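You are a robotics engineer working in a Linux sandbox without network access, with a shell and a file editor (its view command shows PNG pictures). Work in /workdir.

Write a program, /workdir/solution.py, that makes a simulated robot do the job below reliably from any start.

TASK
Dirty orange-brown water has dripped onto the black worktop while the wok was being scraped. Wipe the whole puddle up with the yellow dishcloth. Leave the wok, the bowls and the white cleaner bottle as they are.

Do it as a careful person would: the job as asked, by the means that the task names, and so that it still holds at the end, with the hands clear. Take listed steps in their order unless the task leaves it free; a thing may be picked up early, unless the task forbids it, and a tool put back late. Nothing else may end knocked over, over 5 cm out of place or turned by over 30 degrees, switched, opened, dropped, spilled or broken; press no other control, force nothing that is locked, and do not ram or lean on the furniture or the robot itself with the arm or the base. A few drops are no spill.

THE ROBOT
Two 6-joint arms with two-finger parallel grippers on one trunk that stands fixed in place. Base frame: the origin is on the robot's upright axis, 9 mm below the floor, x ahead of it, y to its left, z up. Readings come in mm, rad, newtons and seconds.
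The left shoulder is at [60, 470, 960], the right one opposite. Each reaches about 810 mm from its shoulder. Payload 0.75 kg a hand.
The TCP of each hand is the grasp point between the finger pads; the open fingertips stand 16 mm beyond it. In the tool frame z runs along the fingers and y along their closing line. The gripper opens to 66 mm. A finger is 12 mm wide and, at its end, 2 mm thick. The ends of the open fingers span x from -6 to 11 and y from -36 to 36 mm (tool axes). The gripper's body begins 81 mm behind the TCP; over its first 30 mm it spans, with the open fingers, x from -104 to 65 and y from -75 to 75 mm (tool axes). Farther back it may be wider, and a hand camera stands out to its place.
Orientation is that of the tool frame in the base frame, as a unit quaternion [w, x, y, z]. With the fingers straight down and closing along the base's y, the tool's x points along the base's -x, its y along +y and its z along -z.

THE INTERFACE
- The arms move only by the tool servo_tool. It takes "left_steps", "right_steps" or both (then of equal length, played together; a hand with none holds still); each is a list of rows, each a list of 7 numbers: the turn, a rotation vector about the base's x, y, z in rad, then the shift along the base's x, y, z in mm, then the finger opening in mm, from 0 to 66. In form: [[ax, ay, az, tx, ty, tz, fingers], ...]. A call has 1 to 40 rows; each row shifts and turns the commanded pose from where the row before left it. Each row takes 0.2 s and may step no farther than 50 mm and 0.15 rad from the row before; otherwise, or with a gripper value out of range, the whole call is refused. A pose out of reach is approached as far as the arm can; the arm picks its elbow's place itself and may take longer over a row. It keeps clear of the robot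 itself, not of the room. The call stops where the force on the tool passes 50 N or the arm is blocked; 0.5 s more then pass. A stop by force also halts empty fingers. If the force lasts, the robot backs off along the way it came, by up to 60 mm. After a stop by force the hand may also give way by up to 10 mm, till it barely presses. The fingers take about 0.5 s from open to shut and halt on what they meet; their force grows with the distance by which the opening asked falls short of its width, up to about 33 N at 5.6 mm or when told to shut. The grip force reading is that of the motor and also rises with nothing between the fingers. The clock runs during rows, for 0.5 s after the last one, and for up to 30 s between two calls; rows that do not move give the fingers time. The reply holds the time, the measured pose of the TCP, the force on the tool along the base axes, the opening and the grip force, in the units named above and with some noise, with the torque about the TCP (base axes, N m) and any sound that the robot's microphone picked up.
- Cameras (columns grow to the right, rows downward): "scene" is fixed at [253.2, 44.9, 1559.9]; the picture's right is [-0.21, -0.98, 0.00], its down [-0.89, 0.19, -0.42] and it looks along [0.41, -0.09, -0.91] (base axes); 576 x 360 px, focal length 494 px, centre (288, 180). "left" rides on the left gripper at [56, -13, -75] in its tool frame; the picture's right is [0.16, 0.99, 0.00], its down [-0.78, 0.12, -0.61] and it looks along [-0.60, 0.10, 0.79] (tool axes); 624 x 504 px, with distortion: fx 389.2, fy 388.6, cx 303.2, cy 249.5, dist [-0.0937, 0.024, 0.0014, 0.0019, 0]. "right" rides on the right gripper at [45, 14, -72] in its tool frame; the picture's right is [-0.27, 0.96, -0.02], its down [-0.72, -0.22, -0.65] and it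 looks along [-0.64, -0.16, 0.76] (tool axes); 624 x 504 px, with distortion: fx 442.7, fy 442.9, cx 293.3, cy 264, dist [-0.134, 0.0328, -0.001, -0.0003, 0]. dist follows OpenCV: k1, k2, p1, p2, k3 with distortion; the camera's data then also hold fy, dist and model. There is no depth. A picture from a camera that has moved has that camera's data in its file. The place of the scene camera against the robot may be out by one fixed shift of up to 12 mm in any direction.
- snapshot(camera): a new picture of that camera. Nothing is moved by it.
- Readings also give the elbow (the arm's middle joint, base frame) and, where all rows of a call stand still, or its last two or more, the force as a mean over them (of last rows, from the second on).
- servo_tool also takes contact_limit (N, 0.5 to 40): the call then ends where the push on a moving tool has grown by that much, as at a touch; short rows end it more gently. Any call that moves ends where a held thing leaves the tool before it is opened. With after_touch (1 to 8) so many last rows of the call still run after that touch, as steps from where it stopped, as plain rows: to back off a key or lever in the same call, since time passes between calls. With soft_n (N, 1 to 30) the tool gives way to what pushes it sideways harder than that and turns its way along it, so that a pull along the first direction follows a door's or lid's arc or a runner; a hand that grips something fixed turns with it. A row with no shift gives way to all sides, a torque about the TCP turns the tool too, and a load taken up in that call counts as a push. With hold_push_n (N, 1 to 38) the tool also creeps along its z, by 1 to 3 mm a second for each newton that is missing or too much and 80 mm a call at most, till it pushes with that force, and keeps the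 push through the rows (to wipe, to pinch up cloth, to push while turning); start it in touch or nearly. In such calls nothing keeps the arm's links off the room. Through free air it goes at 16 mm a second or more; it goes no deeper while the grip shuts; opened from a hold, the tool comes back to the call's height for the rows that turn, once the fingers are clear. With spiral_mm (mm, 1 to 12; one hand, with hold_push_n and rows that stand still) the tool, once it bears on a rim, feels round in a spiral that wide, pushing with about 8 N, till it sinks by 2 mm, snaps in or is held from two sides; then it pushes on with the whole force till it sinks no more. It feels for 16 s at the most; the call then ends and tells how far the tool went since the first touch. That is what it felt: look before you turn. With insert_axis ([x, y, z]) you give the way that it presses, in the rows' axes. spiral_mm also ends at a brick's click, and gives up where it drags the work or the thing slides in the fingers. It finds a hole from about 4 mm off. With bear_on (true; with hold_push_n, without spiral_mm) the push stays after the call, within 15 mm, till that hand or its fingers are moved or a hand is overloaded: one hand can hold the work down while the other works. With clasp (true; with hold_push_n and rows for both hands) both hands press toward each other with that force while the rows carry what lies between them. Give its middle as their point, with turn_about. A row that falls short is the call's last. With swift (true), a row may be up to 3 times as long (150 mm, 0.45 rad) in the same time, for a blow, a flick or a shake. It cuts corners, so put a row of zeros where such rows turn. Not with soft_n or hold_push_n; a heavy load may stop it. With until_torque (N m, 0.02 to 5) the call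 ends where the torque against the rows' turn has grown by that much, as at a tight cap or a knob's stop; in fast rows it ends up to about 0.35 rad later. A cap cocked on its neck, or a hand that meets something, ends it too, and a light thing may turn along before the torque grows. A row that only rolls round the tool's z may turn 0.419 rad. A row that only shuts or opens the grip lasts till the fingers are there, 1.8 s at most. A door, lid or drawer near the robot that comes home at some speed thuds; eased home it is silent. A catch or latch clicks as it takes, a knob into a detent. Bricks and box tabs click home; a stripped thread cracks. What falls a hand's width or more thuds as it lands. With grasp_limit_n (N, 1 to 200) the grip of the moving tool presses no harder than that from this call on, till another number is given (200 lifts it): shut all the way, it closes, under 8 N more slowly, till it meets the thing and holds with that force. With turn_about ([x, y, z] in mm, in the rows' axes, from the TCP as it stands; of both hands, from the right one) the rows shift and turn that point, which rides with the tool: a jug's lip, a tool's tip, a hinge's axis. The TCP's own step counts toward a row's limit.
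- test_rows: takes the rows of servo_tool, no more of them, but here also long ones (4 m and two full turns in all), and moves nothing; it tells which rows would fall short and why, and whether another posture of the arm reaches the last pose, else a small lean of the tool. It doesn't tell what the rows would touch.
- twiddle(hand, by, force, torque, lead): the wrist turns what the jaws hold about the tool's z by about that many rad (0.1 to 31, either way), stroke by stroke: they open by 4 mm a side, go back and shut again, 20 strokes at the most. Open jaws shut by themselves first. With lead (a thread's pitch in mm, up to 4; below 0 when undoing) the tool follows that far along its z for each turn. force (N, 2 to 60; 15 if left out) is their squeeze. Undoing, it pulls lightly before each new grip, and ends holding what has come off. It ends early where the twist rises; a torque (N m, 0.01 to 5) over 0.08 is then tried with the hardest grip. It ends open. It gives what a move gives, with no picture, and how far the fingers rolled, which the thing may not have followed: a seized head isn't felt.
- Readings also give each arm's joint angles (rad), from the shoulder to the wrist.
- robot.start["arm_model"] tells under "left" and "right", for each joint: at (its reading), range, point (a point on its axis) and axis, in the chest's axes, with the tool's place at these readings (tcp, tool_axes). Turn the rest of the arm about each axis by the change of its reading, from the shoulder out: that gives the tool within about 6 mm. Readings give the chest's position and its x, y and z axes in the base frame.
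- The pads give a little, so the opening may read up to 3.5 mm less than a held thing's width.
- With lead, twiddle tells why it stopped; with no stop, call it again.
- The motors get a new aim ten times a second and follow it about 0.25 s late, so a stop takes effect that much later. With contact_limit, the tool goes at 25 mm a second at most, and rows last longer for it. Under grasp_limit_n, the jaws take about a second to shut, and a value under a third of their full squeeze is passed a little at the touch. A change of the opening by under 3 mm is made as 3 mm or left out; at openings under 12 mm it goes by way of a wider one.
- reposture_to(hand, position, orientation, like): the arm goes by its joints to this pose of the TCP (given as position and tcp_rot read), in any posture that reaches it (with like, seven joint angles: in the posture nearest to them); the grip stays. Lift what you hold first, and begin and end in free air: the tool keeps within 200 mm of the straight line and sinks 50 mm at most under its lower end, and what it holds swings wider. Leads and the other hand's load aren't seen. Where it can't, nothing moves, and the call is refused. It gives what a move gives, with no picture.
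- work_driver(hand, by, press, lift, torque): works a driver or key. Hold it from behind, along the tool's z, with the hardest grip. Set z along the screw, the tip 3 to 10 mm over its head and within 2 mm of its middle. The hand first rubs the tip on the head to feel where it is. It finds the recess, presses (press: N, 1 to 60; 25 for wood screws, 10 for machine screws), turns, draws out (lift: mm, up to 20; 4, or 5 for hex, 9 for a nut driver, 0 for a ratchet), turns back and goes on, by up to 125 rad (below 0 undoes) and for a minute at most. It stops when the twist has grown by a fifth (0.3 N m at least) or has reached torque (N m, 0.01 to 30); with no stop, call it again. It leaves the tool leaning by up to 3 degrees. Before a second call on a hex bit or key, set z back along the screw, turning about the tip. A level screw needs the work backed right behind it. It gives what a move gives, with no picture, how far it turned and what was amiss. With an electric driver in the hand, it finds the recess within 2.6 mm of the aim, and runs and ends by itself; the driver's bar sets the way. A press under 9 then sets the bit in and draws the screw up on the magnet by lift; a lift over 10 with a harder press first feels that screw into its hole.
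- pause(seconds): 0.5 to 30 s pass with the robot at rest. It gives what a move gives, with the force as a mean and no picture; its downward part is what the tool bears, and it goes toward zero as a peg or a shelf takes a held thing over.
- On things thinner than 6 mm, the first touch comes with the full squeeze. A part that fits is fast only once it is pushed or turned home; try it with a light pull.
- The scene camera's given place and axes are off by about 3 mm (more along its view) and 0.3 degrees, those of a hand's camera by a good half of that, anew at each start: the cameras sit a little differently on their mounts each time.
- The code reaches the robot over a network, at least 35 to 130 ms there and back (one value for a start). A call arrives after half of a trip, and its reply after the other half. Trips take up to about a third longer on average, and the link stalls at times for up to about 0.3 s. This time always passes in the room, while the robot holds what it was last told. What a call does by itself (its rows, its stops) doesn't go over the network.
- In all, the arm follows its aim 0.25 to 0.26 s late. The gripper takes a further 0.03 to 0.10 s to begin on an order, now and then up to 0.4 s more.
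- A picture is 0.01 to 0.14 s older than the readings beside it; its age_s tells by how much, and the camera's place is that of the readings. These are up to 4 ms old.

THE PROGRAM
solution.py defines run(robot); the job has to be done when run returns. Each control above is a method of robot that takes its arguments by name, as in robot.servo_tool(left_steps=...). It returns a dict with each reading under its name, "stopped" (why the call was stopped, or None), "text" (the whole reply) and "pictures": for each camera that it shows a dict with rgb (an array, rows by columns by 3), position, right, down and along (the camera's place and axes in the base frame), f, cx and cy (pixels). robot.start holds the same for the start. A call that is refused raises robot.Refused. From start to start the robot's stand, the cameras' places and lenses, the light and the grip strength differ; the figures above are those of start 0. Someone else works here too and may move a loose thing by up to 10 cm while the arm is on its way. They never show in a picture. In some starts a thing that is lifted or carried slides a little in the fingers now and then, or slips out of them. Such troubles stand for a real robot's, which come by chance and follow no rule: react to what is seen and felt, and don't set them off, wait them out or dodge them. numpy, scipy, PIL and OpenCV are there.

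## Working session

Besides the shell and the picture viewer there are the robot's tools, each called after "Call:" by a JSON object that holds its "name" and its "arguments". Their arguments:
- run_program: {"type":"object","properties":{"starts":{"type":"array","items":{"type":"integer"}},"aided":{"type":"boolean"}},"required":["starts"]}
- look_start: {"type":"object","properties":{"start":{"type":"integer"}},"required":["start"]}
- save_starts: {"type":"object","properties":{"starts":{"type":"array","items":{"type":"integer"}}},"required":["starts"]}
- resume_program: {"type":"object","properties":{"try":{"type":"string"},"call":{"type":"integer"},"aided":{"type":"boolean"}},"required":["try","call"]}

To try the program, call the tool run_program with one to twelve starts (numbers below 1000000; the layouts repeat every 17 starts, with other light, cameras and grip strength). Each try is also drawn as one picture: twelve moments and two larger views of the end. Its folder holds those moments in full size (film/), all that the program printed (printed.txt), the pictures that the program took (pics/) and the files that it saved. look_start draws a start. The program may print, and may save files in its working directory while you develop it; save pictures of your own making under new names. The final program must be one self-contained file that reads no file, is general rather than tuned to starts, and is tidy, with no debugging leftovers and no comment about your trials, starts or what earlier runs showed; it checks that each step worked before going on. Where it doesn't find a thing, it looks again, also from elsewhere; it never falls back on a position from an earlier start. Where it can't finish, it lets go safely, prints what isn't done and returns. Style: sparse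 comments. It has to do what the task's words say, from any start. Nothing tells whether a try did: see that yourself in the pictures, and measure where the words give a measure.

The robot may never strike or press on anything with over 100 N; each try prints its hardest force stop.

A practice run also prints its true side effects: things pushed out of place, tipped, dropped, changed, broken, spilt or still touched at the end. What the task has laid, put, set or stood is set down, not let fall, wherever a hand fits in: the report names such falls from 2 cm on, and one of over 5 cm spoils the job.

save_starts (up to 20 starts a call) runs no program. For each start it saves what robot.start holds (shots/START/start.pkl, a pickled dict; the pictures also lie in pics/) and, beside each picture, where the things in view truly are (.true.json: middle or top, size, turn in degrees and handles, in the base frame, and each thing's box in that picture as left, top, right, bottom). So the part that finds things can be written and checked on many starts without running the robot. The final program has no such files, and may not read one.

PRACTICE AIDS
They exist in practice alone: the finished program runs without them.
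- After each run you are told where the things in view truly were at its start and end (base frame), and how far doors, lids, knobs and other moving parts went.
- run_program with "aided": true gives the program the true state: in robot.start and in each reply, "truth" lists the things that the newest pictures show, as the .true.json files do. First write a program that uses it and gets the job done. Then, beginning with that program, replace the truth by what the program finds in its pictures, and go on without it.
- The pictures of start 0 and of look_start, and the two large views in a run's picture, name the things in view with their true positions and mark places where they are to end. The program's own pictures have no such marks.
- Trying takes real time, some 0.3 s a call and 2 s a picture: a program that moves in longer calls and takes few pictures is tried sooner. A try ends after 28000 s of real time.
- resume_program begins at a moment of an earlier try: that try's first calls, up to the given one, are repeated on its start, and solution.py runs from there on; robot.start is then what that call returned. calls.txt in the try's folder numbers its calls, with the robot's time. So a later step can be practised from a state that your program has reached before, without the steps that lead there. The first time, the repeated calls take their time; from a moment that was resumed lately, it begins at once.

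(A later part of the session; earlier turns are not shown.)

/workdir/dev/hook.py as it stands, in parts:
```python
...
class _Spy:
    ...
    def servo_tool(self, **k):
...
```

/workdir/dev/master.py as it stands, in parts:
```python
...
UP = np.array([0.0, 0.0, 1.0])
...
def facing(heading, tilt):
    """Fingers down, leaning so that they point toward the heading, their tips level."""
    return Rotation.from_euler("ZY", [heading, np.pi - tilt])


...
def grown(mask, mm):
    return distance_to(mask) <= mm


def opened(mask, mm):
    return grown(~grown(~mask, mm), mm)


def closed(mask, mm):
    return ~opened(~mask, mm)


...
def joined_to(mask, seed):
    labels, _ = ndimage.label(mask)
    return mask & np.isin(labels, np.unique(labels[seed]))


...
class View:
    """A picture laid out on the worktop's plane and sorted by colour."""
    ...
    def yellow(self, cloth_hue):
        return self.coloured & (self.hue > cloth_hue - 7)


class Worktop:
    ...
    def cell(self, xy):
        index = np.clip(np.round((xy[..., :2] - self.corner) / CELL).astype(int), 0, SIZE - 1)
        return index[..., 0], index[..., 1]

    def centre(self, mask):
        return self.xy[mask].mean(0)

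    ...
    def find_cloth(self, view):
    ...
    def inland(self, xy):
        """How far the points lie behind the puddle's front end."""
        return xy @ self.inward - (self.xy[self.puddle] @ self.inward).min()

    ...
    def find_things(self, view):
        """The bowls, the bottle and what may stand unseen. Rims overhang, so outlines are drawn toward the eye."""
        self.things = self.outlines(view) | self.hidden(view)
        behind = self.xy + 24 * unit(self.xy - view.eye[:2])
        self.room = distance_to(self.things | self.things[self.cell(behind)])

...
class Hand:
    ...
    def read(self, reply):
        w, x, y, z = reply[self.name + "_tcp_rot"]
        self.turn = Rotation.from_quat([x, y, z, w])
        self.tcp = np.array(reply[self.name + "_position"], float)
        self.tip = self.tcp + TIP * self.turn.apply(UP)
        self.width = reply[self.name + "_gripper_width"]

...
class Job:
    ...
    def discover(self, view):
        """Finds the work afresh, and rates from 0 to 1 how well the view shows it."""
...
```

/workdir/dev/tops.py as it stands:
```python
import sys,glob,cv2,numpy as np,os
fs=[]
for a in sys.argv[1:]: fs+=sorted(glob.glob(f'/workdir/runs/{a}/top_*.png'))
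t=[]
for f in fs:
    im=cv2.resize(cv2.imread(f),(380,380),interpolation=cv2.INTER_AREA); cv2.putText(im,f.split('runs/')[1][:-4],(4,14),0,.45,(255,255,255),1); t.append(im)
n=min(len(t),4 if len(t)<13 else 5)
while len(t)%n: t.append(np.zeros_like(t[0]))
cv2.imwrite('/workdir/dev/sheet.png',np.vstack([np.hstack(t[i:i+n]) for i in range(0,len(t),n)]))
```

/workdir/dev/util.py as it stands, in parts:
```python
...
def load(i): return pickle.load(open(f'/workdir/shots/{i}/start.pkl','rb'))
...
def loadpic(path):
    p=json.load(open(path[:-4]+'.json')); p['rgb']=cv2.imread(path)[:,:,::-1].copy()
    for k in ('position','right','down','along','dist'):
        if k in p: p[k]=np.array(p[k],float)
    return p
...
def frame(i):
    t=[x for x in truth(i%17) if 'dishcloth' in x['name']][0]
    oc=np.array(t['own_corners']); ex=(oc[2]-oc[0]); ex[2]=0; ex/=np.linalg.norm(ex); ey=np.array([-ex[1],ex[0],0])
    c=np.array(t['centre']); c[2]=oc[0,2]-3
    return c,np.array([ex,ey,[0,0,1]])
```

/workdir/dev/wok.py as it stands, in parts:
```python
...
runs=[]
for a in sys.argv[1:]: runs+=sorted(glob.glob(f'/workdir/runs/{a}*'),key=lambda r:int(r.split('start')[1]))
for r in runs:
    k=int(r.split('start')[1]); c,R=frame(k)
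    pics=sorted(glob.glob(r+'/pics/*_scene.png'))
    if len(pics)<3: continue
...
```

View /workdir/dev/sheet.png

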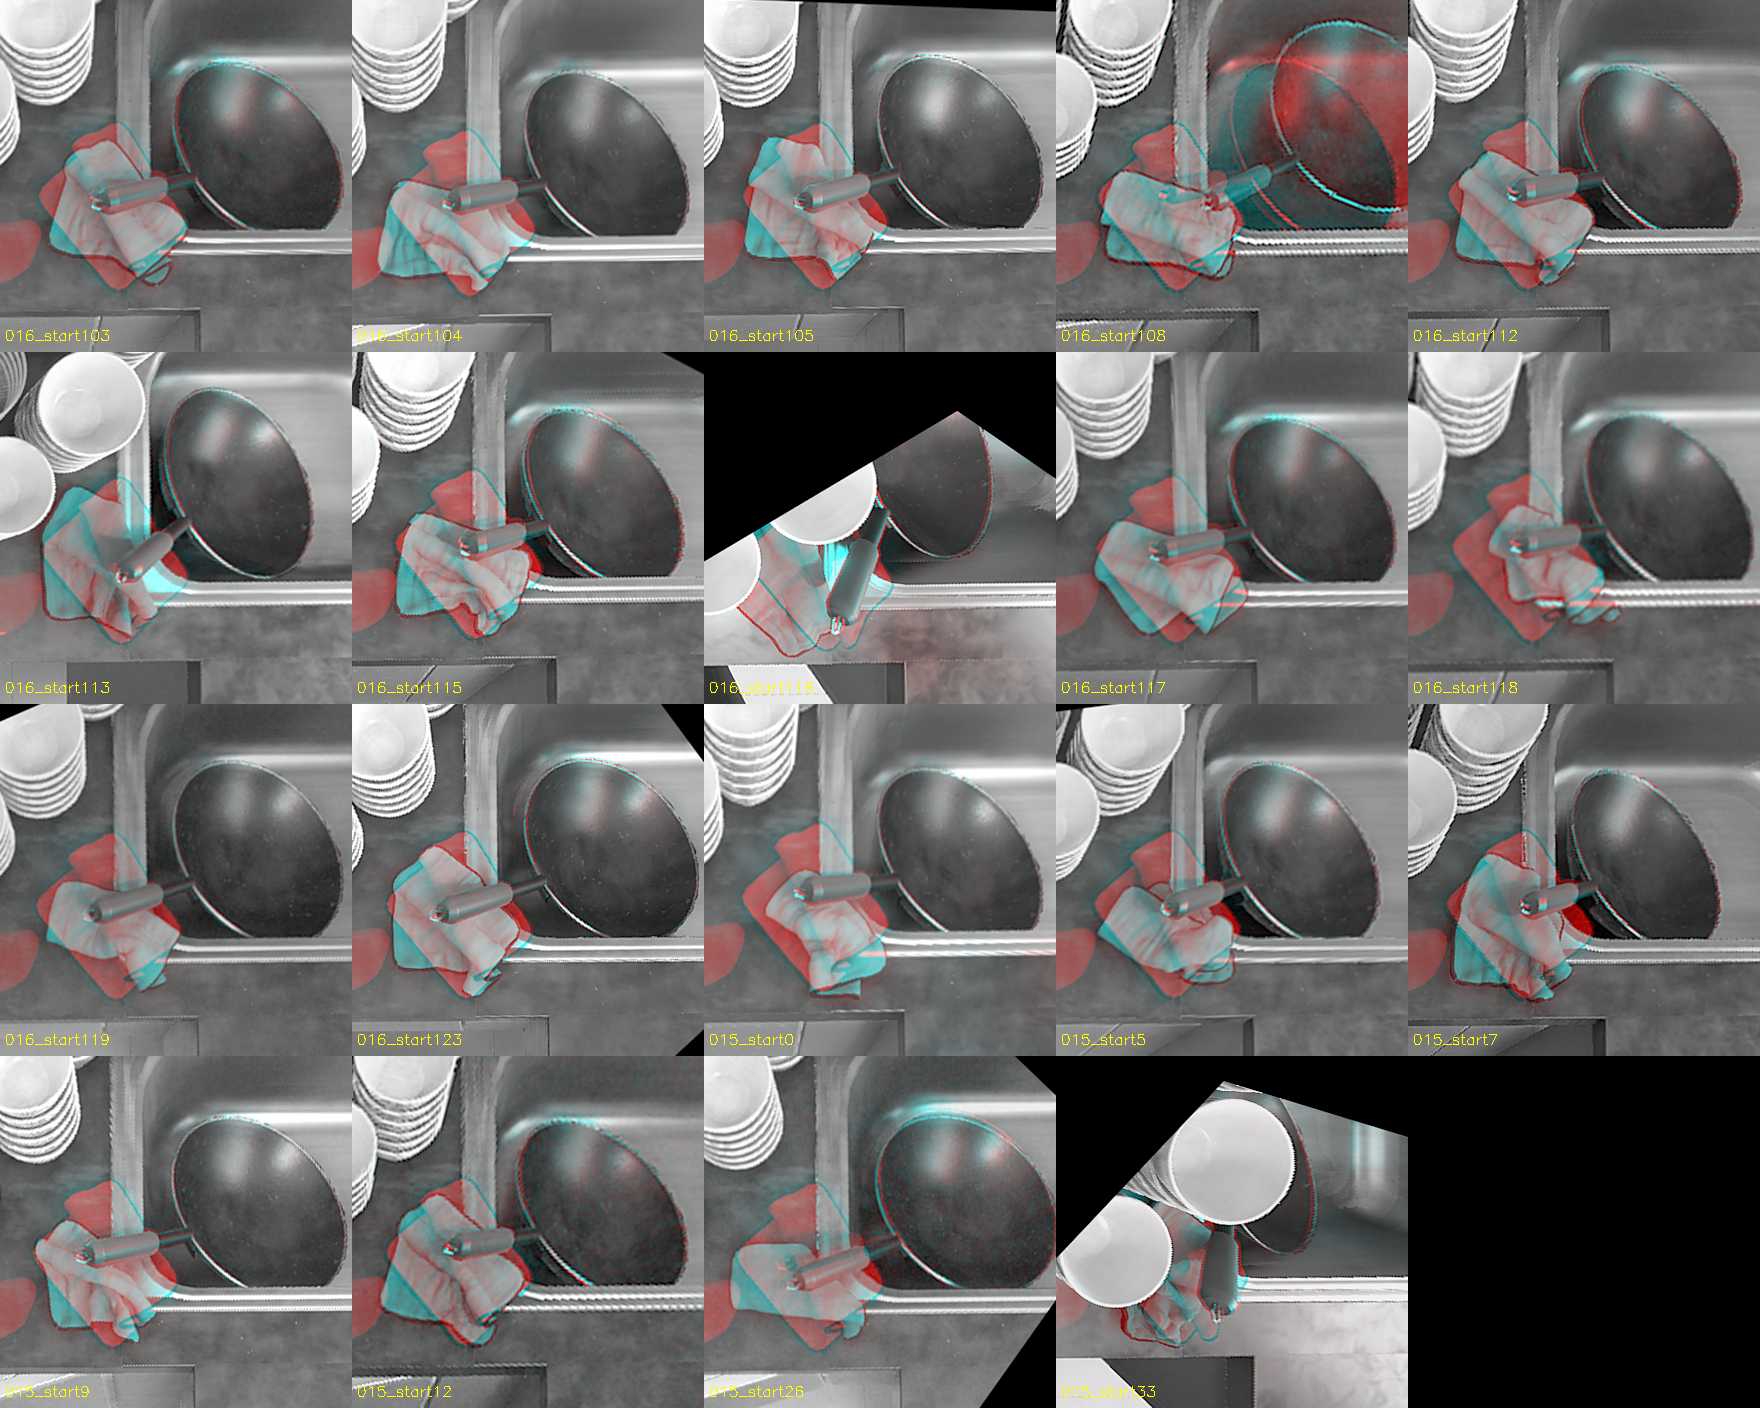

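```bash
cd /workdir && cat > dev/probe.py <<'E'


def snap(robot, tag, m):
    r = robot.snapshot(camera="scene")
    w = [(t["centre"], t["yaw"], t["tilt"], t.get("handles")) for t in r.get("truth", []) if "wok" in t["name"]]
    c = [t["centre"] for t in r.get("truth", []) if "cloth" in t["name"]]
    if not w:
        r = robot.snapshot(camera="right")
        w = [(t["centre"], t["yaw"], t["tilt"], t.get("handles")) for t in r.get("truth", []) if "wok" in t["name"]]
    print(tag, m.get("time"), m.get("right_position"), m.get("right_force"), w[:1], c)


def leave(robot, heading, tilt):
    back = -facing(np.radians(heading), np.radians(tilt)).apply(UP)
    snap(robot, "open", robot.servo_tool(right_steps=[[0, 0, 0, 0, 0, 0, 45.0]] * 2))
    snap(robot, "back", robot.servo_tool(right_steps=[[0, 0, 0, *(20 * back), 45.0]] * 4))
    snap(robot, "up", robot.servo_tool(right_steps=[[0, 0, 0, *(back[:2] * 40 / 6), 33, 45.0]] * 3))
E
cat dev/master.py dev/probe.py > solution.py; cat >> solution.py <<'E'


def run(robot):
    snap(robot, "start", {})
    snap(robot, "lift", robot.servo_tool(right_steps=[[0, 0, 0, 0, 0, 18, 0.0]] * 2 + [[0, 0, 0, 0, 0, -8, 0.0]]))
    for k in range(6):
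        snap(robot, "pull", robot.servo_tool(right_steps=[[0, 0, 0, 0, 8, 0, 0.0]] * 2))
    snap(robot, "far", robot.servo_tool(right_steps=[[0, 0, 0, 0, 10, -3, 0.0]] * 8))
    leave(robot, 18, 30)
E
```

```text
(no output)
```

Call:
{"name": "resume_program", "arguments": {"try": "016_start108", "call": 9, "aided": true}}

```text
start 108: the program ran to its end; ended at 29 s after 27 calls; force stops 0; side effects: none; picture: runs/019_start108/film.png
truly, at the start (base frame, mm): yellow dishcloth middle [410.0, -129.0, 762.0], its own corners [[306.0, -133.0, 755.0], [384.0, -220.0, 758.0], [517.0, -142.0, 758.0], [430.0, -37.0, 755.0]], 73% lying open; pot cleaner nozzle cap middle [363.0, 231.0, 931.0], turned -142.0 degrees; rose-pattern rice bowl middle [485.0, 27.0, 848.0], turned 48.0 degrees; rose-pattern rice bowl middle [485.0, 27.0, 831.0], turned 168.0 degrees; pot cleaner bottle middle [363.0, 231.0, 840.0], turned -142.0 degrees; rose-pattern rice bowl middle [485.0, 27.0, 814.0], turned -102.0 degrees; rose-pattern rice bowl middle [485.0, 27.0, 797.0], turned 168.0 degrees; rose-pattern rice bowl middle [485.0, 27.0, 780.0], turned 138.0 degrees; plain rice bowl middle [572.0, -53.0, 875.0], turned 28.0 degrees; plain rice bowl middle [572.0, -53.0, 856.0], turned -122.0 degrees; plain rice bowl middle [572.0, -53.0, 838.0], turned 28.0 degrees; plain rice bowl middle [572.0, -53.0, 819.0], turned 88.0 degrees; glass bowl middle [621.0, 65.0, 848.0], turned 58.0 degrees; white soup bowl middle [564.0, 249.0, 852.0], turned 80.0 degrees; glass bowl middle [621.0, 65.0, 831.0], turned 178.0 degrees; plain rice bowl middle [572.0, -53.0, 801.0], turned 88.0 degrees
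truly, at the end (base frame, mm): yellow dishcloth middle [401.0, -24.0, 763.0], its own corners [[304.0, -1.0, 758.0], [338.0, -36.0, 780.0], [477.0, -87.0, 755.0], [421.0, -16.0, 755.0]], 48% lying open; rose-pattern rice bowl middle [485.0, 27.0, 848.0], turned 48.0 degrees; rose-pattern rice bowl middle [485.0, 27.0, 831.0], turned 168.0 degrees; rose-pattern rice bowl middle [485.0, 27.0, 814.0], turned -102.0 degrees; rose-pattern rice bowl middle [485.0, 27.0, 797.0], turned 168.0 degrees; rose-pattern rice bowl middle [485.0, 27.0, 780.0], turned 138.0 degrees; pot cleaner nozzle cap middle [363.0, 231.0, 931.0], turned -142.0 degrees; pot cleaner bottle middle [363.0, 231.0, 840.0], turned -142.0 degrees; plain rice bowl middle [572.0, -53.0, 875.0], turned 28.0 degrees; plain rice bowl middle [572.0, -53.0, 856.0], turned -122.0 degrees; plain rice bowl middle [572.0, -53.0, 838.0], turned 28.0 degrees; plain rice bowl middle [572.0, -53.0, 819.0], turned 88.0 degrees; plain rice bowl middle [572.0, -53.0, 801.0], turned 88.0 degrees; plain rice bowl middle [572.0, -53.0, 782.0], turned 58.0 degrees; glass bowl middle [621.0, 65.0, 848.0], turned 58.0 degrees; glass bowl middle [621.0, 65.0, 831.0], turned 178.0 degrees
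truly, parts that move: tap spout turns from 0 (shut) to 45 (open) degrees: 0 at the start, 0 to 0 on the way, 0 at the end; spray bottle trigger turns from 0 (shut) to 20 (open) degrees: -0 at the start, -0 to -0 on the way, -0 at the end
start None None None [([477.0, -267.0, 699.0], 117.0, 26, [[419.0, -153.0, 797.0]])] [[411.0, -133.0, 765.0]]
lift 17.0 [352.4, -154.6, 790.3] [5.1, 7.0, -5.7] [([477.0, -267.0, 699.0], 117.0, 26, [[419.0, -153.0, 797.0]])] [[405.0, -136.0, 769.0]]
pull 18.0 [354.3, -142.1, 797.6] [-4.3, -12.5, 2.6] [([476.0, -267.0, 699.0], 117.0, 26, [[418.0, -154.0, 797.0]])] [[406.0, -131.0, 771.0]]
pull 19.0 [354.7, -126.1, 798.1] [-5.1, -12.1, 3.9] [([475.0, -267.0, 699.0], 118.0, 26, [[415.0, -155.0, 797.0]])] [[407.0, -122.0, 772.0]]
pull 20.0 [354.4, -109.2, 798.1] [-5.6, -13.9, 4.3] [([474.0, -266.0, 698.0], 119.0, 26, [[414.0, -153.0, 795.0]])] [[404.0, -109.0, 772.0]]
pull 21.0 [353.9, -91.1, 797.0] [-5.3, -13.8, 4.2] [([474.0, -266.0, 698.0], 119.0, 26, [[414.0, -153.0, 795.0]])] [[404.0, -102.0, 771.0]]
pull 22.0 [353.7, -75.8, 797.4] [-5.6, -13.0, 3.7] [([474.0, -266.0, 698.0], 119.0, 26, [[414.0, -153.0, 795.0]])] [[402.0, -94.0, 772.0]]
pull 23.1 [354.4, -59.7, 797.5] [-5.6, -13.7, 3.8] [([474.0, -266.0, 698.0], 119.0, 26, [[414.0, -153.0, 795.0]])] [[401.0, -84.0, 773.0]]
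far 25.3 [356.4, 20.4, 775.8] [-6.4, -18.7, 6.6] [] [[401.0, -19.0, 767.0]]
open 26.5 [354.5, 23.2, 776.3] [-3.9, -10.5, 7.0] [] [[405.0, -22.0, 764.0]]
back 28.0 [318.3, 8.6, 823.7] [7.4, 17.5, -7.2] [] [[401.0, -24.0, 763.0]]
up 29.3 [307.0, 7.3, 917.0] [1.0, -1.6, -8.4] [] [[401.0, -24.0, 763.0]]
```

```bash
cd /workdir && cat dev/master.py dev/probe.py > solution.py; cat >> solution.py <<'E'


def run(robot):
    snap(robot, "start", {})
    a, b = facing(np.radians(-14), np.radians(29)), facing(np.radians(18), np.radians(29))
    tw = (b * a.inv()).as_rotvec()
    robot.servo_tool(right_steps=[[0, 0, 0, 0, 0, 18, 0.0]] * 2 + [[0, 0, 0, 0, 0, -8, 0.0]])
    snap(robot, "turn", robot.servo_tool(right_steps=[[*(tw / 6), 0, -7, 0, 0.0]] * 6))
    for k in range(3):
        snap(robot, "push", robot.servo_tool(right_steps=[[0, 0, 0, 0, -8, 0, 0.0]] * 2))
    snap(robot, "down", robot.servo_tool(right_steps=[[0, 0, 0, 0, 0, -12, 0.0]] * 2))
    leave(robot, 18, 30)
E
python3 - <<'E'
import sys,re,glob; sys.path.insert(0,'/workdir/dev')
from util import *
for r in sorted(glob.glob('runs/01[56]_*')):
    k=int(r.split('start')[1]); c,R=frame(k)
    L=open(r+'/log.txt').read().split('\n')
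    num=lambda s:np.array([float(x) for x in re.findall(r'-?\d+\.?\d*',s)])
    pl=[l for l in L if l.startswith('plan')]; g=num(pl[0])
    w=[l for l in L if l.startswith('water')][-1]; v=num(w)
    sl=[l for l in L if 'slide/' in l]
    def pose(l): 
        t=num(l.split('tip')[1].split('err')[0]); h=num(l.split('ht')[1].split(']')[0]); return (R[:2,:2]@(t[:2]-c[:2])).round(),h-[g[4],0]
    print(r[5:],len(pl),pl[0].split()[1],'grasp',(R[:2,:2]@(g[:2]-c[:2])).round(),g[2:4]-[g[4],0],'out',*pose(sl[0]),'rest',*pose(sl[-1]),'cloth',(R[:2,:2]@(v[2:4]-v[4:6])).round())
E
```

```text
015_start0 4 right grasp [-43. -16.] [12. 29.] out [-62. 105.] [37. 45.] rest [-32. -28.] [26. 31.] cloth [-38. -12.]
015_start12 1 right grasp [-41.  -0.] [-4. 43.] out [-54.  69.] [-15.  30.] rest [-41. -16.] [ 9. 37.] cloth [-17.  13.]
015_start26 1 left grasp [-52.  -9.] [19. 29.] out [-50.  66.] [-19.  30.] rest [-43. -29.] [18. 30.] cloth [-25.  10.]
015_start33 1 left grasp [-38.  -8.] [-7. 43.] out [-47.  62.] [-9. 30.] rest [-46. -27.] [-9. 38.] cloth [-18.  34.]
015_start5 1 right grasp [-53.  -6.] [-10.  36.] out [-57.  63.] [-23.  29.] rest [-38. -21.] [-9. 44.] cloth [-25.  -4.]
015_start7 1 left grasp [-46.  -3.] [-4. 43.] out [-61.  72.] [-15.  29.] rest [-48. -17.] [-4. 44.] cloth [-23.  13.]
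015_start9 1 left grasp [-45.  -0.] [ 3. 36.] out [-41.  65.] [-21.  37.] rest [-35. -19.] [ 4. 44.] cloth [-31.  19.]
016_start103 1 right grasp [-41. -17.] [13. 36.] out [-51.  63.] [ 2. 37.] rest [-30. -32.] [15. 44.] cloth [-14.  -4.]
016_start104 1 right grasp [-55. -17.] [14. 29.] out [-50.  62.] [-10.  44.] rest [-43. -32.] [16. 37.] cloth [-34.  29.]
016_start105 1 right grasp [-47. -17.] [16. 29.] out [-47.  63.] [-8. 37.] rest [-24. -31.] [18. 44.] cloth [-8. 17.]
016_start108 1 right grasp [-46. -19.] [19. 29.] out [-49.  70.] [-17.  30.] rest [-34. -37.] [19. 37.] cloth [-25.   5.]
016_start112 1 right grasp [-41. -18.] [18. 36.] out [-50.  61.] [ 5. 37.] rest [-41. -33.] [18. 30.] cloth [-21.   5.]
016_start113 1 left grasp [-48. -11.] [-11.  36.] out [-50.  68.] [-12.  31.] rest [-37. -22.] [-11.  45.] cloth [-5. 28.]
016_start115 1 right grasp [-36. -21.] [17. 36.] out [-47.  55.] [-7. 37.] rest [-23. -39.] [18. 44.] cloth [-28.  12.]
016_start116 1 left grasp [-50.  -7.] [-8. 43.] out [-59.  64.] [-10.  30.] rest [-49. -26.] [-10.  44.] cloth [ 0. 50.]
016_start117 1 right grasp [-49. -18.] [17. 29.] out [-53.  61.] [-19.  30.] rest [-37. -33.] [19. 37.] cloth [-28.   2.]
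016_start118 1 right grasp [-41. -23.] [17. 36.] out [-50.  56.] [18. 44.] rest [-30. -39.] [19. 45.] cloth [-16. -30.]
016_start119 3 right grasp [-52. -14.] [12. 29.] out [-85. 129.] [50. 45.] rest [-30. -27.] [15. 45.] cloth [-25.  -4.]
016_start123 1 left grasp [-55.  -1.] [-8. 36.] out [-56.  71.] [-8. 29.] rest [-41. -20.] [-8. 44.] cloth [-13.  12.]
```

Call:
{"name": "resume_program", "arguments": {"try": "016_start108", "call": 20, "aided": true}}

```text
start 108: the program ran to its end; ended at 62 s after 18 calls; force stops 0; side effects: none; picture: runs/020_start108/film.png
truly, at the start (base frame, mm): yellow dishcloth middle [410.0, -129.0, 762.0], its own corners [[306.0, -133.0, 755.0], [384.0, -220.0, 758.0], [517.0, -142.0, 758.0], [430.0, -37.0, 755.0]], 73% lying open; pot cleaner nozzle cap middle [363.0, 231.0, 931.0], turned -142.0 degrees; rose-pattern rice bowl middle [485.0, 27.0, 848.0], turned 48.0 degrees; rose-pattern rice bowl middle [485.0, 27.0, 831.0], turned 168.0 degrees; pot cleaner bottle middle [363.0, 231.0, 840.0], turned -142.0 degrees; rose-pattern rice bowl middle [485.0, 27.0, 814.0], turned -102.0 degrees; rose-pattern rice bowl middle [485.0, 27.0, 797.0], turned 168.0 degrees; rose-pattern rice bowl middle [485.0, 27.0, 780.0], turned 138.0 degrees; plain rice bowl middle [572.0, -53.0, 875.0], turned 28.0 degrees; plain rice bowl middle [572.0, -53.0, 856.0], turned -122.0 degrees; plain rice bowl middle [572.0, -53.0, 838.0], turned 28.0 degrees; plain rice bowl middle [572.0, -53.0, 819.0], turned 88.0 degrees; glass bowl middle [621.0, 65.0, 848.0], turned 58.0 degrees; white soup bowl middle [564.0, 249.0, 852.0], turned 80.0 degrees; glass bowl middle [621.0, 65.0, 831.0], turned 178.0 degrees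; plain rice bowl middle [572.0, -53.0, 801.0], turned 88.0 degrees
truly, at the end (base frame, mm): yellow dishcloth middle [391.0, -130.0, 764.0], its own corners [[324.0, -200.0, 755.0], [388.0, -200.0, 761.0], [467.0, -100.0, 755.0], [340.0, -99.0, 755.0]], 53% lying open; pot cleaner nozzle cap middle [363.0, 231.0, 931.0], turned -142.0 degrees; rose-pattern rice bowl middle [485.0, 27.0, 848.0], turned 48.0 degrees; rose-pattern rice bowl middle [485.0, 27.0, 831.0], turned 168.0 degrees; rose-pattern rice bowl middle [485.0, 27.0, 814.0], turned -102.0 degrees; plain rice bowl middle [572.0, -53.0, 875.0], turned 28.0 degrees; rose-pattern rice bowl middle [485.0, 27.0, 797.0], turned 168.0 degrees; plain rice bowl middle [572.0, -53.0, 856.0], turned -122.0 degrees; plain rice bowl middle [572.0, -53.0, 838.0], turned 28.0 degrees; rose-pattern rice bowl middle [485.0, 27.0, 780.0], turned 138.0 degrees; plain rice bowl middle [572.0, -53.0, 819.0], turned 88.0 degrees; pot cleaner bottle middle [363.0, 231.0, 840.0], turned -142.0 degrees; plain rice bowl middle [572.0, -53.0, 801.0], turned 88.0 degrees; plain rice bowl middle [572.0, -53.0, 782.0], turned 58.0 degrees; black wok middle [468.0, -273.0, 697.0], turned 123.0 degrees; white soup bowl middle [564.0, 249.0, 852.0], turned 80.0 degrees
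start None None None [([467.0, -273.0, 697.0], 123.0, 26, [[399.0, -165.0, 794.0]])] [[396.0, -41.0, 765.0]]
turn 53.6 [354.9, -97.8, 780.0] [6.0, 14.7, -8.4] [([468.0, -273.0, 697.0], 123.0, 26, [[399.0, -165.0, 794.0]])] [[395.0, -78.0, 766.0]]
push 54.6 [354.9, -114.1, 781.1] [6.0, 14.0, -7.3] [([468.0, -273.0, 697.0], 123.0, 26, [[399.0, -165.0, 794.0]])] [[394.0, -91.0, 767.0]]
push 55.6 [355.1, -129.0, 782.1] [6.8, 13.7, -7.6] [([468.0, -273.0, 697.0], 123.0, 26, [[399.0, -165.0, 794.0]])] [[393.0, -104.0, 768.0]]
push 56.8 [355.7, -146.2, 783.4] [6.4, 13.1, -8.1] [([468.0, -273.0, 697.0], 123.0, 26, [[399.0, -165.0, 794.0]])] [[393.0, -120.0, 769.0]]
down 57.8 [360.6, -141.1, 779.5] [-1.9, 0.6, 11.2] [([468.0, -273.0, 697.0], 123.0, 26, [[399.0, -165.0, 794.0]])] [[396.0, -118.0, 767.0]]
open 59.0 [360.0, -140.0, 779.6] [-2.1, -1.1, 12.1] [([468.0, -273.0, 697.0], 123.0, 26, [[399.0, -165.0, 794.0]])] [[396.0, -127.0, 766.0]]
back 60.4 [322.0, -158.4, 829.5] [8.0, 9.9, -8.5] [([468.0, -273.0, 697.0], 123.0, 26, [[399.0, -165.0, 794.0]])] [[391.0, -130.0, 764.0]]
up 61.6 [311.7, -163.8, 925.6] [0.6, -0.4, -8.6] [([468.0, -273.0, 697.0], 123.0, 26, [[399.0, -165.0, 794.0]])] [[391.0, -130.0, 764.0]]
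```

```bash
cd /workdir && cat dev/p3.py; grep -v "travel\|let_go" runs/016_start118/log.txt | cut -c1-150; python3 dev/tops.py 016_start116 016_start118
```

```text
from util import *
import sys,time
import master as S
from multiprocessing import Pool
class Fake:
    def __init__(s,st): s.start=st
def things(i):
    out={}
    for k in STARTS:
        if k%17==i%17:
            for t in truth(k):
                if 'size' in t and 'foot_top_z' in t and ('bowl' in t['name'] or 'cleaner' in t['name']): out[(t['name'],tuple(np.round(np.array(t['centre'])/6)))]=t
    return list(out.values())
def true_gap(th,C,R):
    best=(1e9,'')
    for t in th:
        c=np.array(t['centre']); z0,z1=t['foot_top_z']; d=C[...,:2]-c[:2]
        if 'bottle' in t['name']:
            a=np.radians(t['yaw']); l=np.abs(d@S.toward(a)); w=d@S.toward(a+np.pi/2); h=np.hypot(np.maximum(l-16,0),w)-34
        else: h=np.linalg.norm(d,axis=-1)-t['size'][0]/2; z0=z0+(20 if 'bowl' in t['name'] else 0)
        g=np.hypot(np.maximum(h,0),np.maximum(np.maximum(C[...,2]-z1,z0-C[...,2]),0))-R
        best=min(best,(g.min(),t['name'][:12]))
    return best
def one(i):
    cv2.setNumThreads(1)
    s=load(i); c,M=frame(i); p=s['pictures']['scene']; t0=time.process_time()
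    J=S.Job(Fake(s)); w=J.top; v=S.View(w.grid,p,J.balance['scene'])
    T=lambda q:(M@(np.r_[q[:2],c[2]]-c))[:2]
    ok=J.discover(v); t1=time.process_time()
    im=np.clip(v.rgb[:,:,::-1],0,255).astype(np.uint8).copy()
    msg=f'{i} {int(ok)} '
    if w.cloth.any() and np.linalg.norm(T(w.centre(w.cloth)))>45: msg+=' BADCLOTH'
    if w.puddle.any() and np.linalg.norm(T(w.centre(w.puddle))-[-53,140])>30: msg+=' BADPUDDLE'
    if w.puddle.any():
        n=S.bearing(M[0]); P=lambda q:'(%d,%d,%d,%d)'%(*T(q),np.degrees(q[2]-n),np.degrees(q[3])+.5)
        msg+=f'edge {np.degrees(S.bearing(w.inward)-n):.0f} '
        try:
            g,rest=J.plan(28); rm=J.roadmap
            short=rm.shortfall(w.xy[w.wet]).max()
            msg+=f'{rm.hand.name[0]} short {short:.0f} grasp {P(g)} '
            cv2.circle(im,tuple(int(a) for a in w.cell(g)[::-1]),3,(0,0,255),-1)
            q=g; th=things(i); gap=(1e9,'')
            for k,e in enumerate(J.strokes()+[rest]):
                r=np.vstack([q,rm.route(q,e,8)]); q=r[-1]
                if k in(1,2,3,5): msg+=P(q)
                for x in r: gap=min(gap,true_gap(th,*rm.hand.spheres(S.at(x,c[2]+5),S.facing(*x[2:]),8.,True)))
                cv2.polylines(im,[np.array(w.cell(r)).T[:,::-1].astype(np.int32).copy()],False,(255,80,0),1)
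            msg+=f' gap {gap[0]:.0f} {gap[1]}'
        except (S.GiveUp,S.Retry) as e: msg+=str(e)
    for m,col in((w.cloth,(0,255,0)),(w.wood,(0,0,255)),(w.room==0,(255,0,255))):
        cv2.drawContours(im,cv2.findContours(m.astype(np.uint8),cv2.RETR_LIST,1)[0],-1,col,1)
    msg+=f' {t1-t0:.1f} {time.process_time()-t1:.1f}s'
    a,b=w.cell(c+np.array([0,120,0])@M)
    im=cv2.getRectSubPix(im,(280,200),(float(b),float(a)))[::-1,::-1].copy(); cv2.putText(im,str(i),(3,15),0,0.6,(0,0,255),2)
    return msg,im
if __name__=='__main__':
    sel=[int(a) for a in sys.argv[1:]] or STARTS
    with Pool(4) as pool: res=pool.map(one,sel)
    for m,_ in res: print(m)
    ims=[r[1] for r in res]
    while len(ims)%6: ims.append(ims[0]*0)
    cv2.imwrite('sheet.png',np.vstack([np.hstack(ims[k:k+6]) for k in range(0,len(ims),6)]))
discover 1.0 cloth 23560.0 puddle 6156.0
discover 1.0 cloth 23836.0 puddle 6140.0
plan right [445. -62.] [17. 36.] inward -0.0
   7.8 take_cloth/use_cloth r n=15 tip [399. -77. 849.] err [-1. -2.  9.] rot [ 1. -0.  0.] F [1. 4. 5.] w 60.0 ht [18. 36.]  
  10.3 take_cloth/use_cloth r n= 9 tip [441. -69. 776.] err [-4. -7.  1.] rot [-0.  0.  0.] F [ -9. -11.   7.] w 60.0 ht [17. 36.]  
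  12.2 take_cloth/use_cloth r n= 6 tip [446. -63. 767.] err [ 1. -2. 17.] rot [ 1. -1.  1.] F [ 3.  5. -0.] w 60.0 ht [18. 37.] stopped in row 6 (righ
  13.6 bear_down/take_cloth r n= 4 tip [448. -62. 768.] err [2. 2. 0.] rot [ 1. -1.  1.] F [-4. -4.  9.] w 60.0 ht [18. 38.]  
  15.9 take_cloth/use_cloth r n= 3 tip [448. -58. 769.] err [ 2.  5. 12.] rot [ 2. -2.  1.] F [-6. -9. 10.] w 8.0 ht [19. 38.]  
  19.3 slide/wipe           r n=13 tip [437.  17. 769.] err [ 1. -2.  7.] rot [ 1. -1.  1.] F [ -7. -15.  10.] w 7.6 ht [18. 44.]  
  20.6 bear_down/wipe       r n= 4 tip [438.  17. 769.] err [ 2. -1.  7.] rot [ 1. -1.  1.] F [ -8. -15.  11.] w 7.6 ht [18. 45.]  
  26.6 rub/wipe             r n=27 tip [436. 155. 769.] err [10. -3. 11.] rot [ 2. -1. -0.] F [-10. -26.  10.] w 7.6 ht [53. 45.]  
  27.8 rub/wipe             r n= 2 tip [432. 157. 769.] err [16. -4. 10.] rot [ 2. -1. -1.] F [15. 21.  4.] w 7.6 ht [53. 45.]  
  29.4 rub/wipe             r n= 5 tip [438. 159. 769.] err [-8. 10. 11.] rot [ 3. -0.  1.] F [-17. -23.  14.] w 7.6 ht [56. 46.]  
  30.4 rub/wipe             r n= 2 tip [443. 154. 769.] err [-11.  16.  11.] rot [ 3. -0.  2.] F [10. 27.  6.] w 7.2 ht [56. 46.]  
  34.7 rub/wipe             r n=19 tip [443.  46. 767.] err [-3. 16.  9.] rot [ 2. -3.  3.] F [ 5. 23.  7.] w 7.2 ht [ 9. 46.]  
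  35.9 rub/wipe             r n= 3 tip [444.  30. 768.] err [-5. 18. 11.] rot [ 2. -3.  3.] F [ 6. 23.  8.] w 7.2 ht [ 9. 46.]  
  38.2 rub/wipe             r n= 9 tip [421.  20. 766.] err [14.  1.  9.] rot [ 2. -4.  1.] F [ 3. -6. 11.] w 7.2 ht [ 7. 33.]  
  39.2 rub/wipe             r n= 2 tip [408.  19. 766.] err [16.  1. 10.] rot [ 2. -3.  0.] F [14. 17. 10.] w 7.2 ht [ 7. 32.]  
  44.5 rub/wipe             r n=23 tip [411. 167. 769.] err [ 5. -1. 13.] rot [ 2. -0.  0.] F [ -8. -20.  12.] w 7.6 ht [54. 45.]  
  45.9 rub/wipe             r n= 4 tip [418. 167. 769.] err [-8.  8. 11.] rot [ 3. -0.  1.] F [-16. -24.  12.] w 7.2 ht [55. 45.]  
  46.8 rub/wipe             r n= 2 tip [422. 164. 769.] err [-12.  13.  10.] rot [ 3. -0.  2.] F [ 8. 28.  4.] w 7.2 ht [56. 45.]  
  51.4 rub/wipe             r n=20 tip [431.  45. 767.] err [-5. 16.  9.] rot [ 2. -3.  2.] F [ 7. 25.  9.] w 7.2 ht [ 9. 39.]  
  52.5 rub/wipe             r n= 3 tip [435.  30. 767.] err [-6. 18. 10.] rot [ 2. -3.  2.] F [ 6. 23.  9.] w 7.2 ht [ 9. 39.]  
  56.7 slide/use_cloth      r n=18 tip [456. -78. 770.] err [1. 4. 7.] rot [ 2. -2.  1.] F [-3. -4. 12.] w 7.2 ht [19. 45.]  
water 0.0 cloth 23836.0 [494. -45.] home [494. -45.]
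water 0.0 cloth 15768.0 [478. -75.] home [494. -45.]
```

View /workdir/dev/sheet.png

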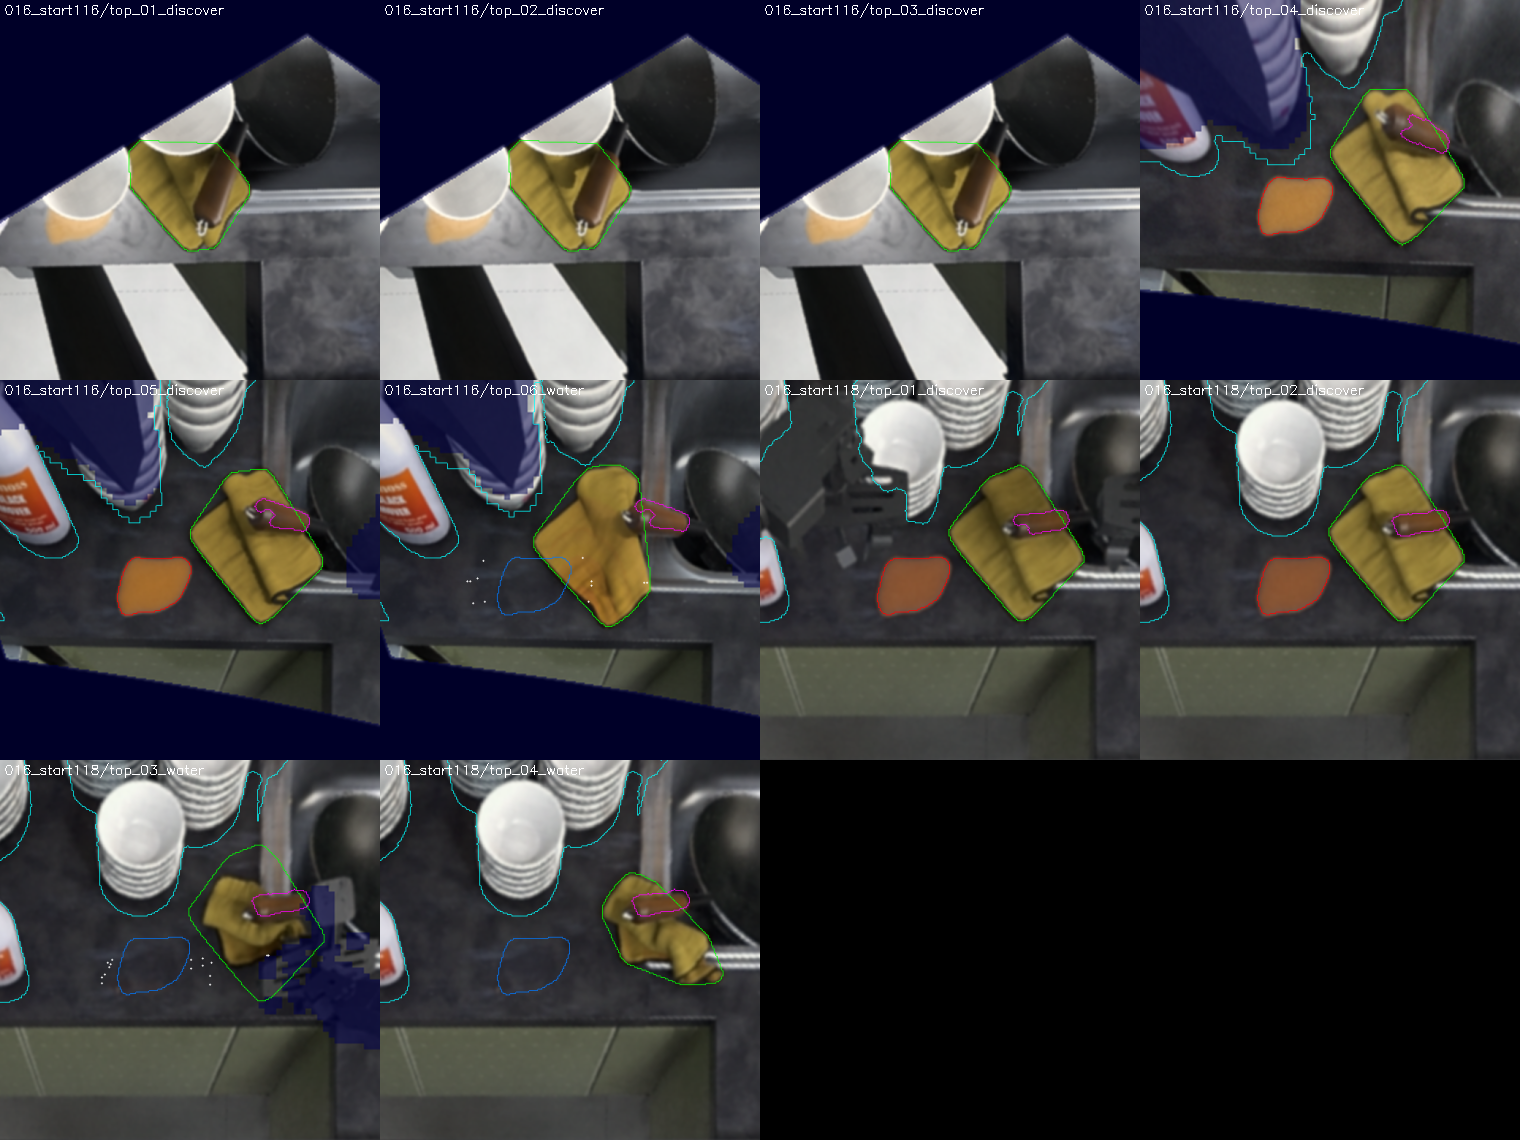

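```bash
cd /workdir/dev && cat > speck.py <<'E'
from util import *
import sys,glob
import master as S
from multiprocessing import Pool
class Fake:
    def __init__(s,st): s.start=st
def one(r):
    cv2.setNumThreads(1)
    k=int(r.split('start')[1]); pics=sorted(glob.glob(r+'/pics/*_scene.png'))
    st=dict(load(k%17)); st['pictures']=dict(st['pictures']); st['pictures']['scene']=loadpic(pics[0])
    J=S.Job(Fake(st)); t=J.top
    if J.discover(S.View(t.grid,loadpic(pics[1]),J.balance['scene']))<0.7: return r[14:]+' no view',None
    v=S.View(t.grid,loadpic(pics[-1]),J.balance['scene']); t.wet=t.nothing; t.find_cloth(v); t.find_things(v)
    near=S.grown(t.puddle,70)&(t.inland(t.xy)>-25)
    cloth=S.joined_to(S.closed(v.coloured,4),S.opened(v.yellow(t.cloth_hue),4)|~v.seen)
    bare=near&v.seen&~S.grown(cloth,8)&~S.grown(t.wood,30)&~S.grown(t.things,14); dry=bare&~v.coloured
    w=v.warmth-np.percentile(v.warmth[dry],40); l=v.rgb[...,0]-np.median(v.rgb[...,0][dry]); s=w+.5*l
    inn=bare&S.grown(t.puddle,6); out=bare&~inn
    def best(m):
        q=np.where(m&(w>4),s,-99); i=np.unravel_index(q.argmax(),q.shape); return f's {q[i]:5.1f} w {w[i]:5.1f} l {l[i]:5.1f} hue {v.hue[i]:3.0f}'
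    a,b=t.cell(t.centre(t.puddle))
    im=np.clip((v.rgb-np.median(v.rgb[dry],0))*4+100,0,255).astype(np.uint8)[:,:,::-1].copy()
    im=cv2.resize(cv2.getRectSubPix(im,(90,70),(float(b),float(a)))[::-1,::-1].copy(),None,fx=3.3,fy=3.3,interpolation=cv2.INTER_CUBIC); cv2.putText(im,r[14:],(3,15),0,.5,(0,0,255),1)
    return f'{r[14:]:13s} in: {best(inn)} | out: {best(out)} | sd w {w[dry].std():.1f} s {s[dry].std():.1f}',im
if __name__=='__main__':
    runs=[]
    for a in sys.argv[1:]: runs+=sorted(glob.glob(f'/workdir/runs/{a}*'),key=lambda r:int(r.split('start')[1]))
    with Pool(4) as p: res=p.map(one,runs)
    for m,_ in res: print(m)
    ims=[r[1] for r in res if r[1] is not None]
    while len(ims)%6: ims.append(ims[0]*0)
    cv2.imwrite('sheet.png',np.vstack([np.hstack(ims[k:k+6]) for k in range(0,len(ims),6)]))
E
python3 speck.py 012 015 016
```

```text
012_start0    in: s -99.0 w   5.3 l -55.6 hue   0 | out: s  12.8 w   4.3 l  16.9 hue 273 | sd w 2.1 s 3.9
012_start5    in: s   8.3 w   4.8 l   7.0 hue 255 | out: s   8.4 w   5.3 l   6.2 hue 258 | sd w 2.2 s 4.0
012_start7    in: s -99.0 w   3.9 l -42.0 hue   0 | out: s   0.0 w   4.1 l  -8.1 hue 308 | sd w 1.6 s 3.2
012_start9    in: s  26.7 w  10.8 l  31.7 hue 356 | out: s  25.4 w   9.5 l  31.8 hue 344 | sd w 1.9 s 4.3
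012_start23   in: s  10.1 w   7.2 l   5.8 hue 345 | out: s  12.7 w   5.5 l  14.4 hue 325 | sd w 2.1 s 3.9
012_start33 no view
012_start75 no view
012_start88 no view
015_start0    in: s -99.0 w   5.2 l -55.4 hue   0 | out: s  12.3 w   4.4 l  15.8 hue 275 | sd w 2.1 s 3.9
015_start5    in: s -99.0 w   7.4 l -51.9 hue   0 | out: s -99.0 w   7.4 l -51.9 hue   0 | sd w 2.0 s 3.9
015_start7    in: s -99.0 w   4.2 l -42.6 hue   0 | out: s -99.0 w   4.2 l -42.6 hue   0 | sd w 1.7 s 3.3
015_start9    in: s  10.3 w   4.2 l  12.1 hue 281 | out: s  12.3 w   4.5 l  15.8 hue 282 | sd w 1.9 s 4.1
015_start12   in: s   8.9 w   6.5 l   4.8 hue 347 | out: s  12.9 w   4.9 l  15.9 hue  39 | sd w 1.9 s 3.9
015_start26   in: s   7.3 w   4.1 l   6.3 hue 281 | out: s  15.2 w   5.1 l  20.2 hue 317 | sd w 2.2 s 4.3
015_start33 no view
016_start103  in: s -99.0 w   3.9 l -52.1 hue   0 | out: s  14.2 w   5.3 l  18.0 hue 334 | sd w 1.8 s 3.9
016_start104  in: s   7.2 w   4.2 l   6.0 hue 313 | out: s  12.8 w   4.6 l  16.3 hue 331 | sd w 2.1 s 4.6
016_start105  in: s   9.8 w   4.2 l  11.2 hue 266 | out: s  11.7 w   4.0 l  15.3 hue 257 | sd w 2.1 s 3.7
016_start108  in: s -99.0 w   4.6 l -50.0 hue   0 | out: s  12.4 w   4.4 l  15.9 hue 279 | sd w 1.9 s 3.7
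016_start112  in: s -99.0 w   5.5 l -50.3 hue   0 | out: s -99.0 w   5.5 l -50.3 hue   0 | sd w 1.8 s 3.9
016_start113  in: s -99.0 w   6.6 l -69.5 hue   0 | out: s -99.0 w   6.6 l -69.5 hue   0 | sd w 1.7 s 5.1
016_start115  in: s -99.0 w   4.9 l -59.5 hue   0 | out: s  12.5 w   4.3 l  16.4 hue 281 | sd w 2.1 s 4.4
016_start116 no view
016_start117  in: s -99.0 w   5.8 l -46.9 hue   0 | out: s   7.7 w   4.4 l   6.8 hue 257 | sd w 1.8 s 3.4
016_start118  in: s  19.7 w   9.0 l  21.5 hue 354 | out: s  14.5 w   5.8 l  17.4 hue 323 | sd w 1.9 s 3.2
016_start119  in: s   5.7 w   4.1 l   3.2 hue 274 | out: s  12.7 w   4.2 l  17.1 hue 256 | sd w 1.8 s 3.7
016_start123  in: s -99.0 w   2.8 l -60.2 hue   0 | out: s  11.8 w   4.0 l  15.6 hue   2 | sd w 2.0 s 4.3
```

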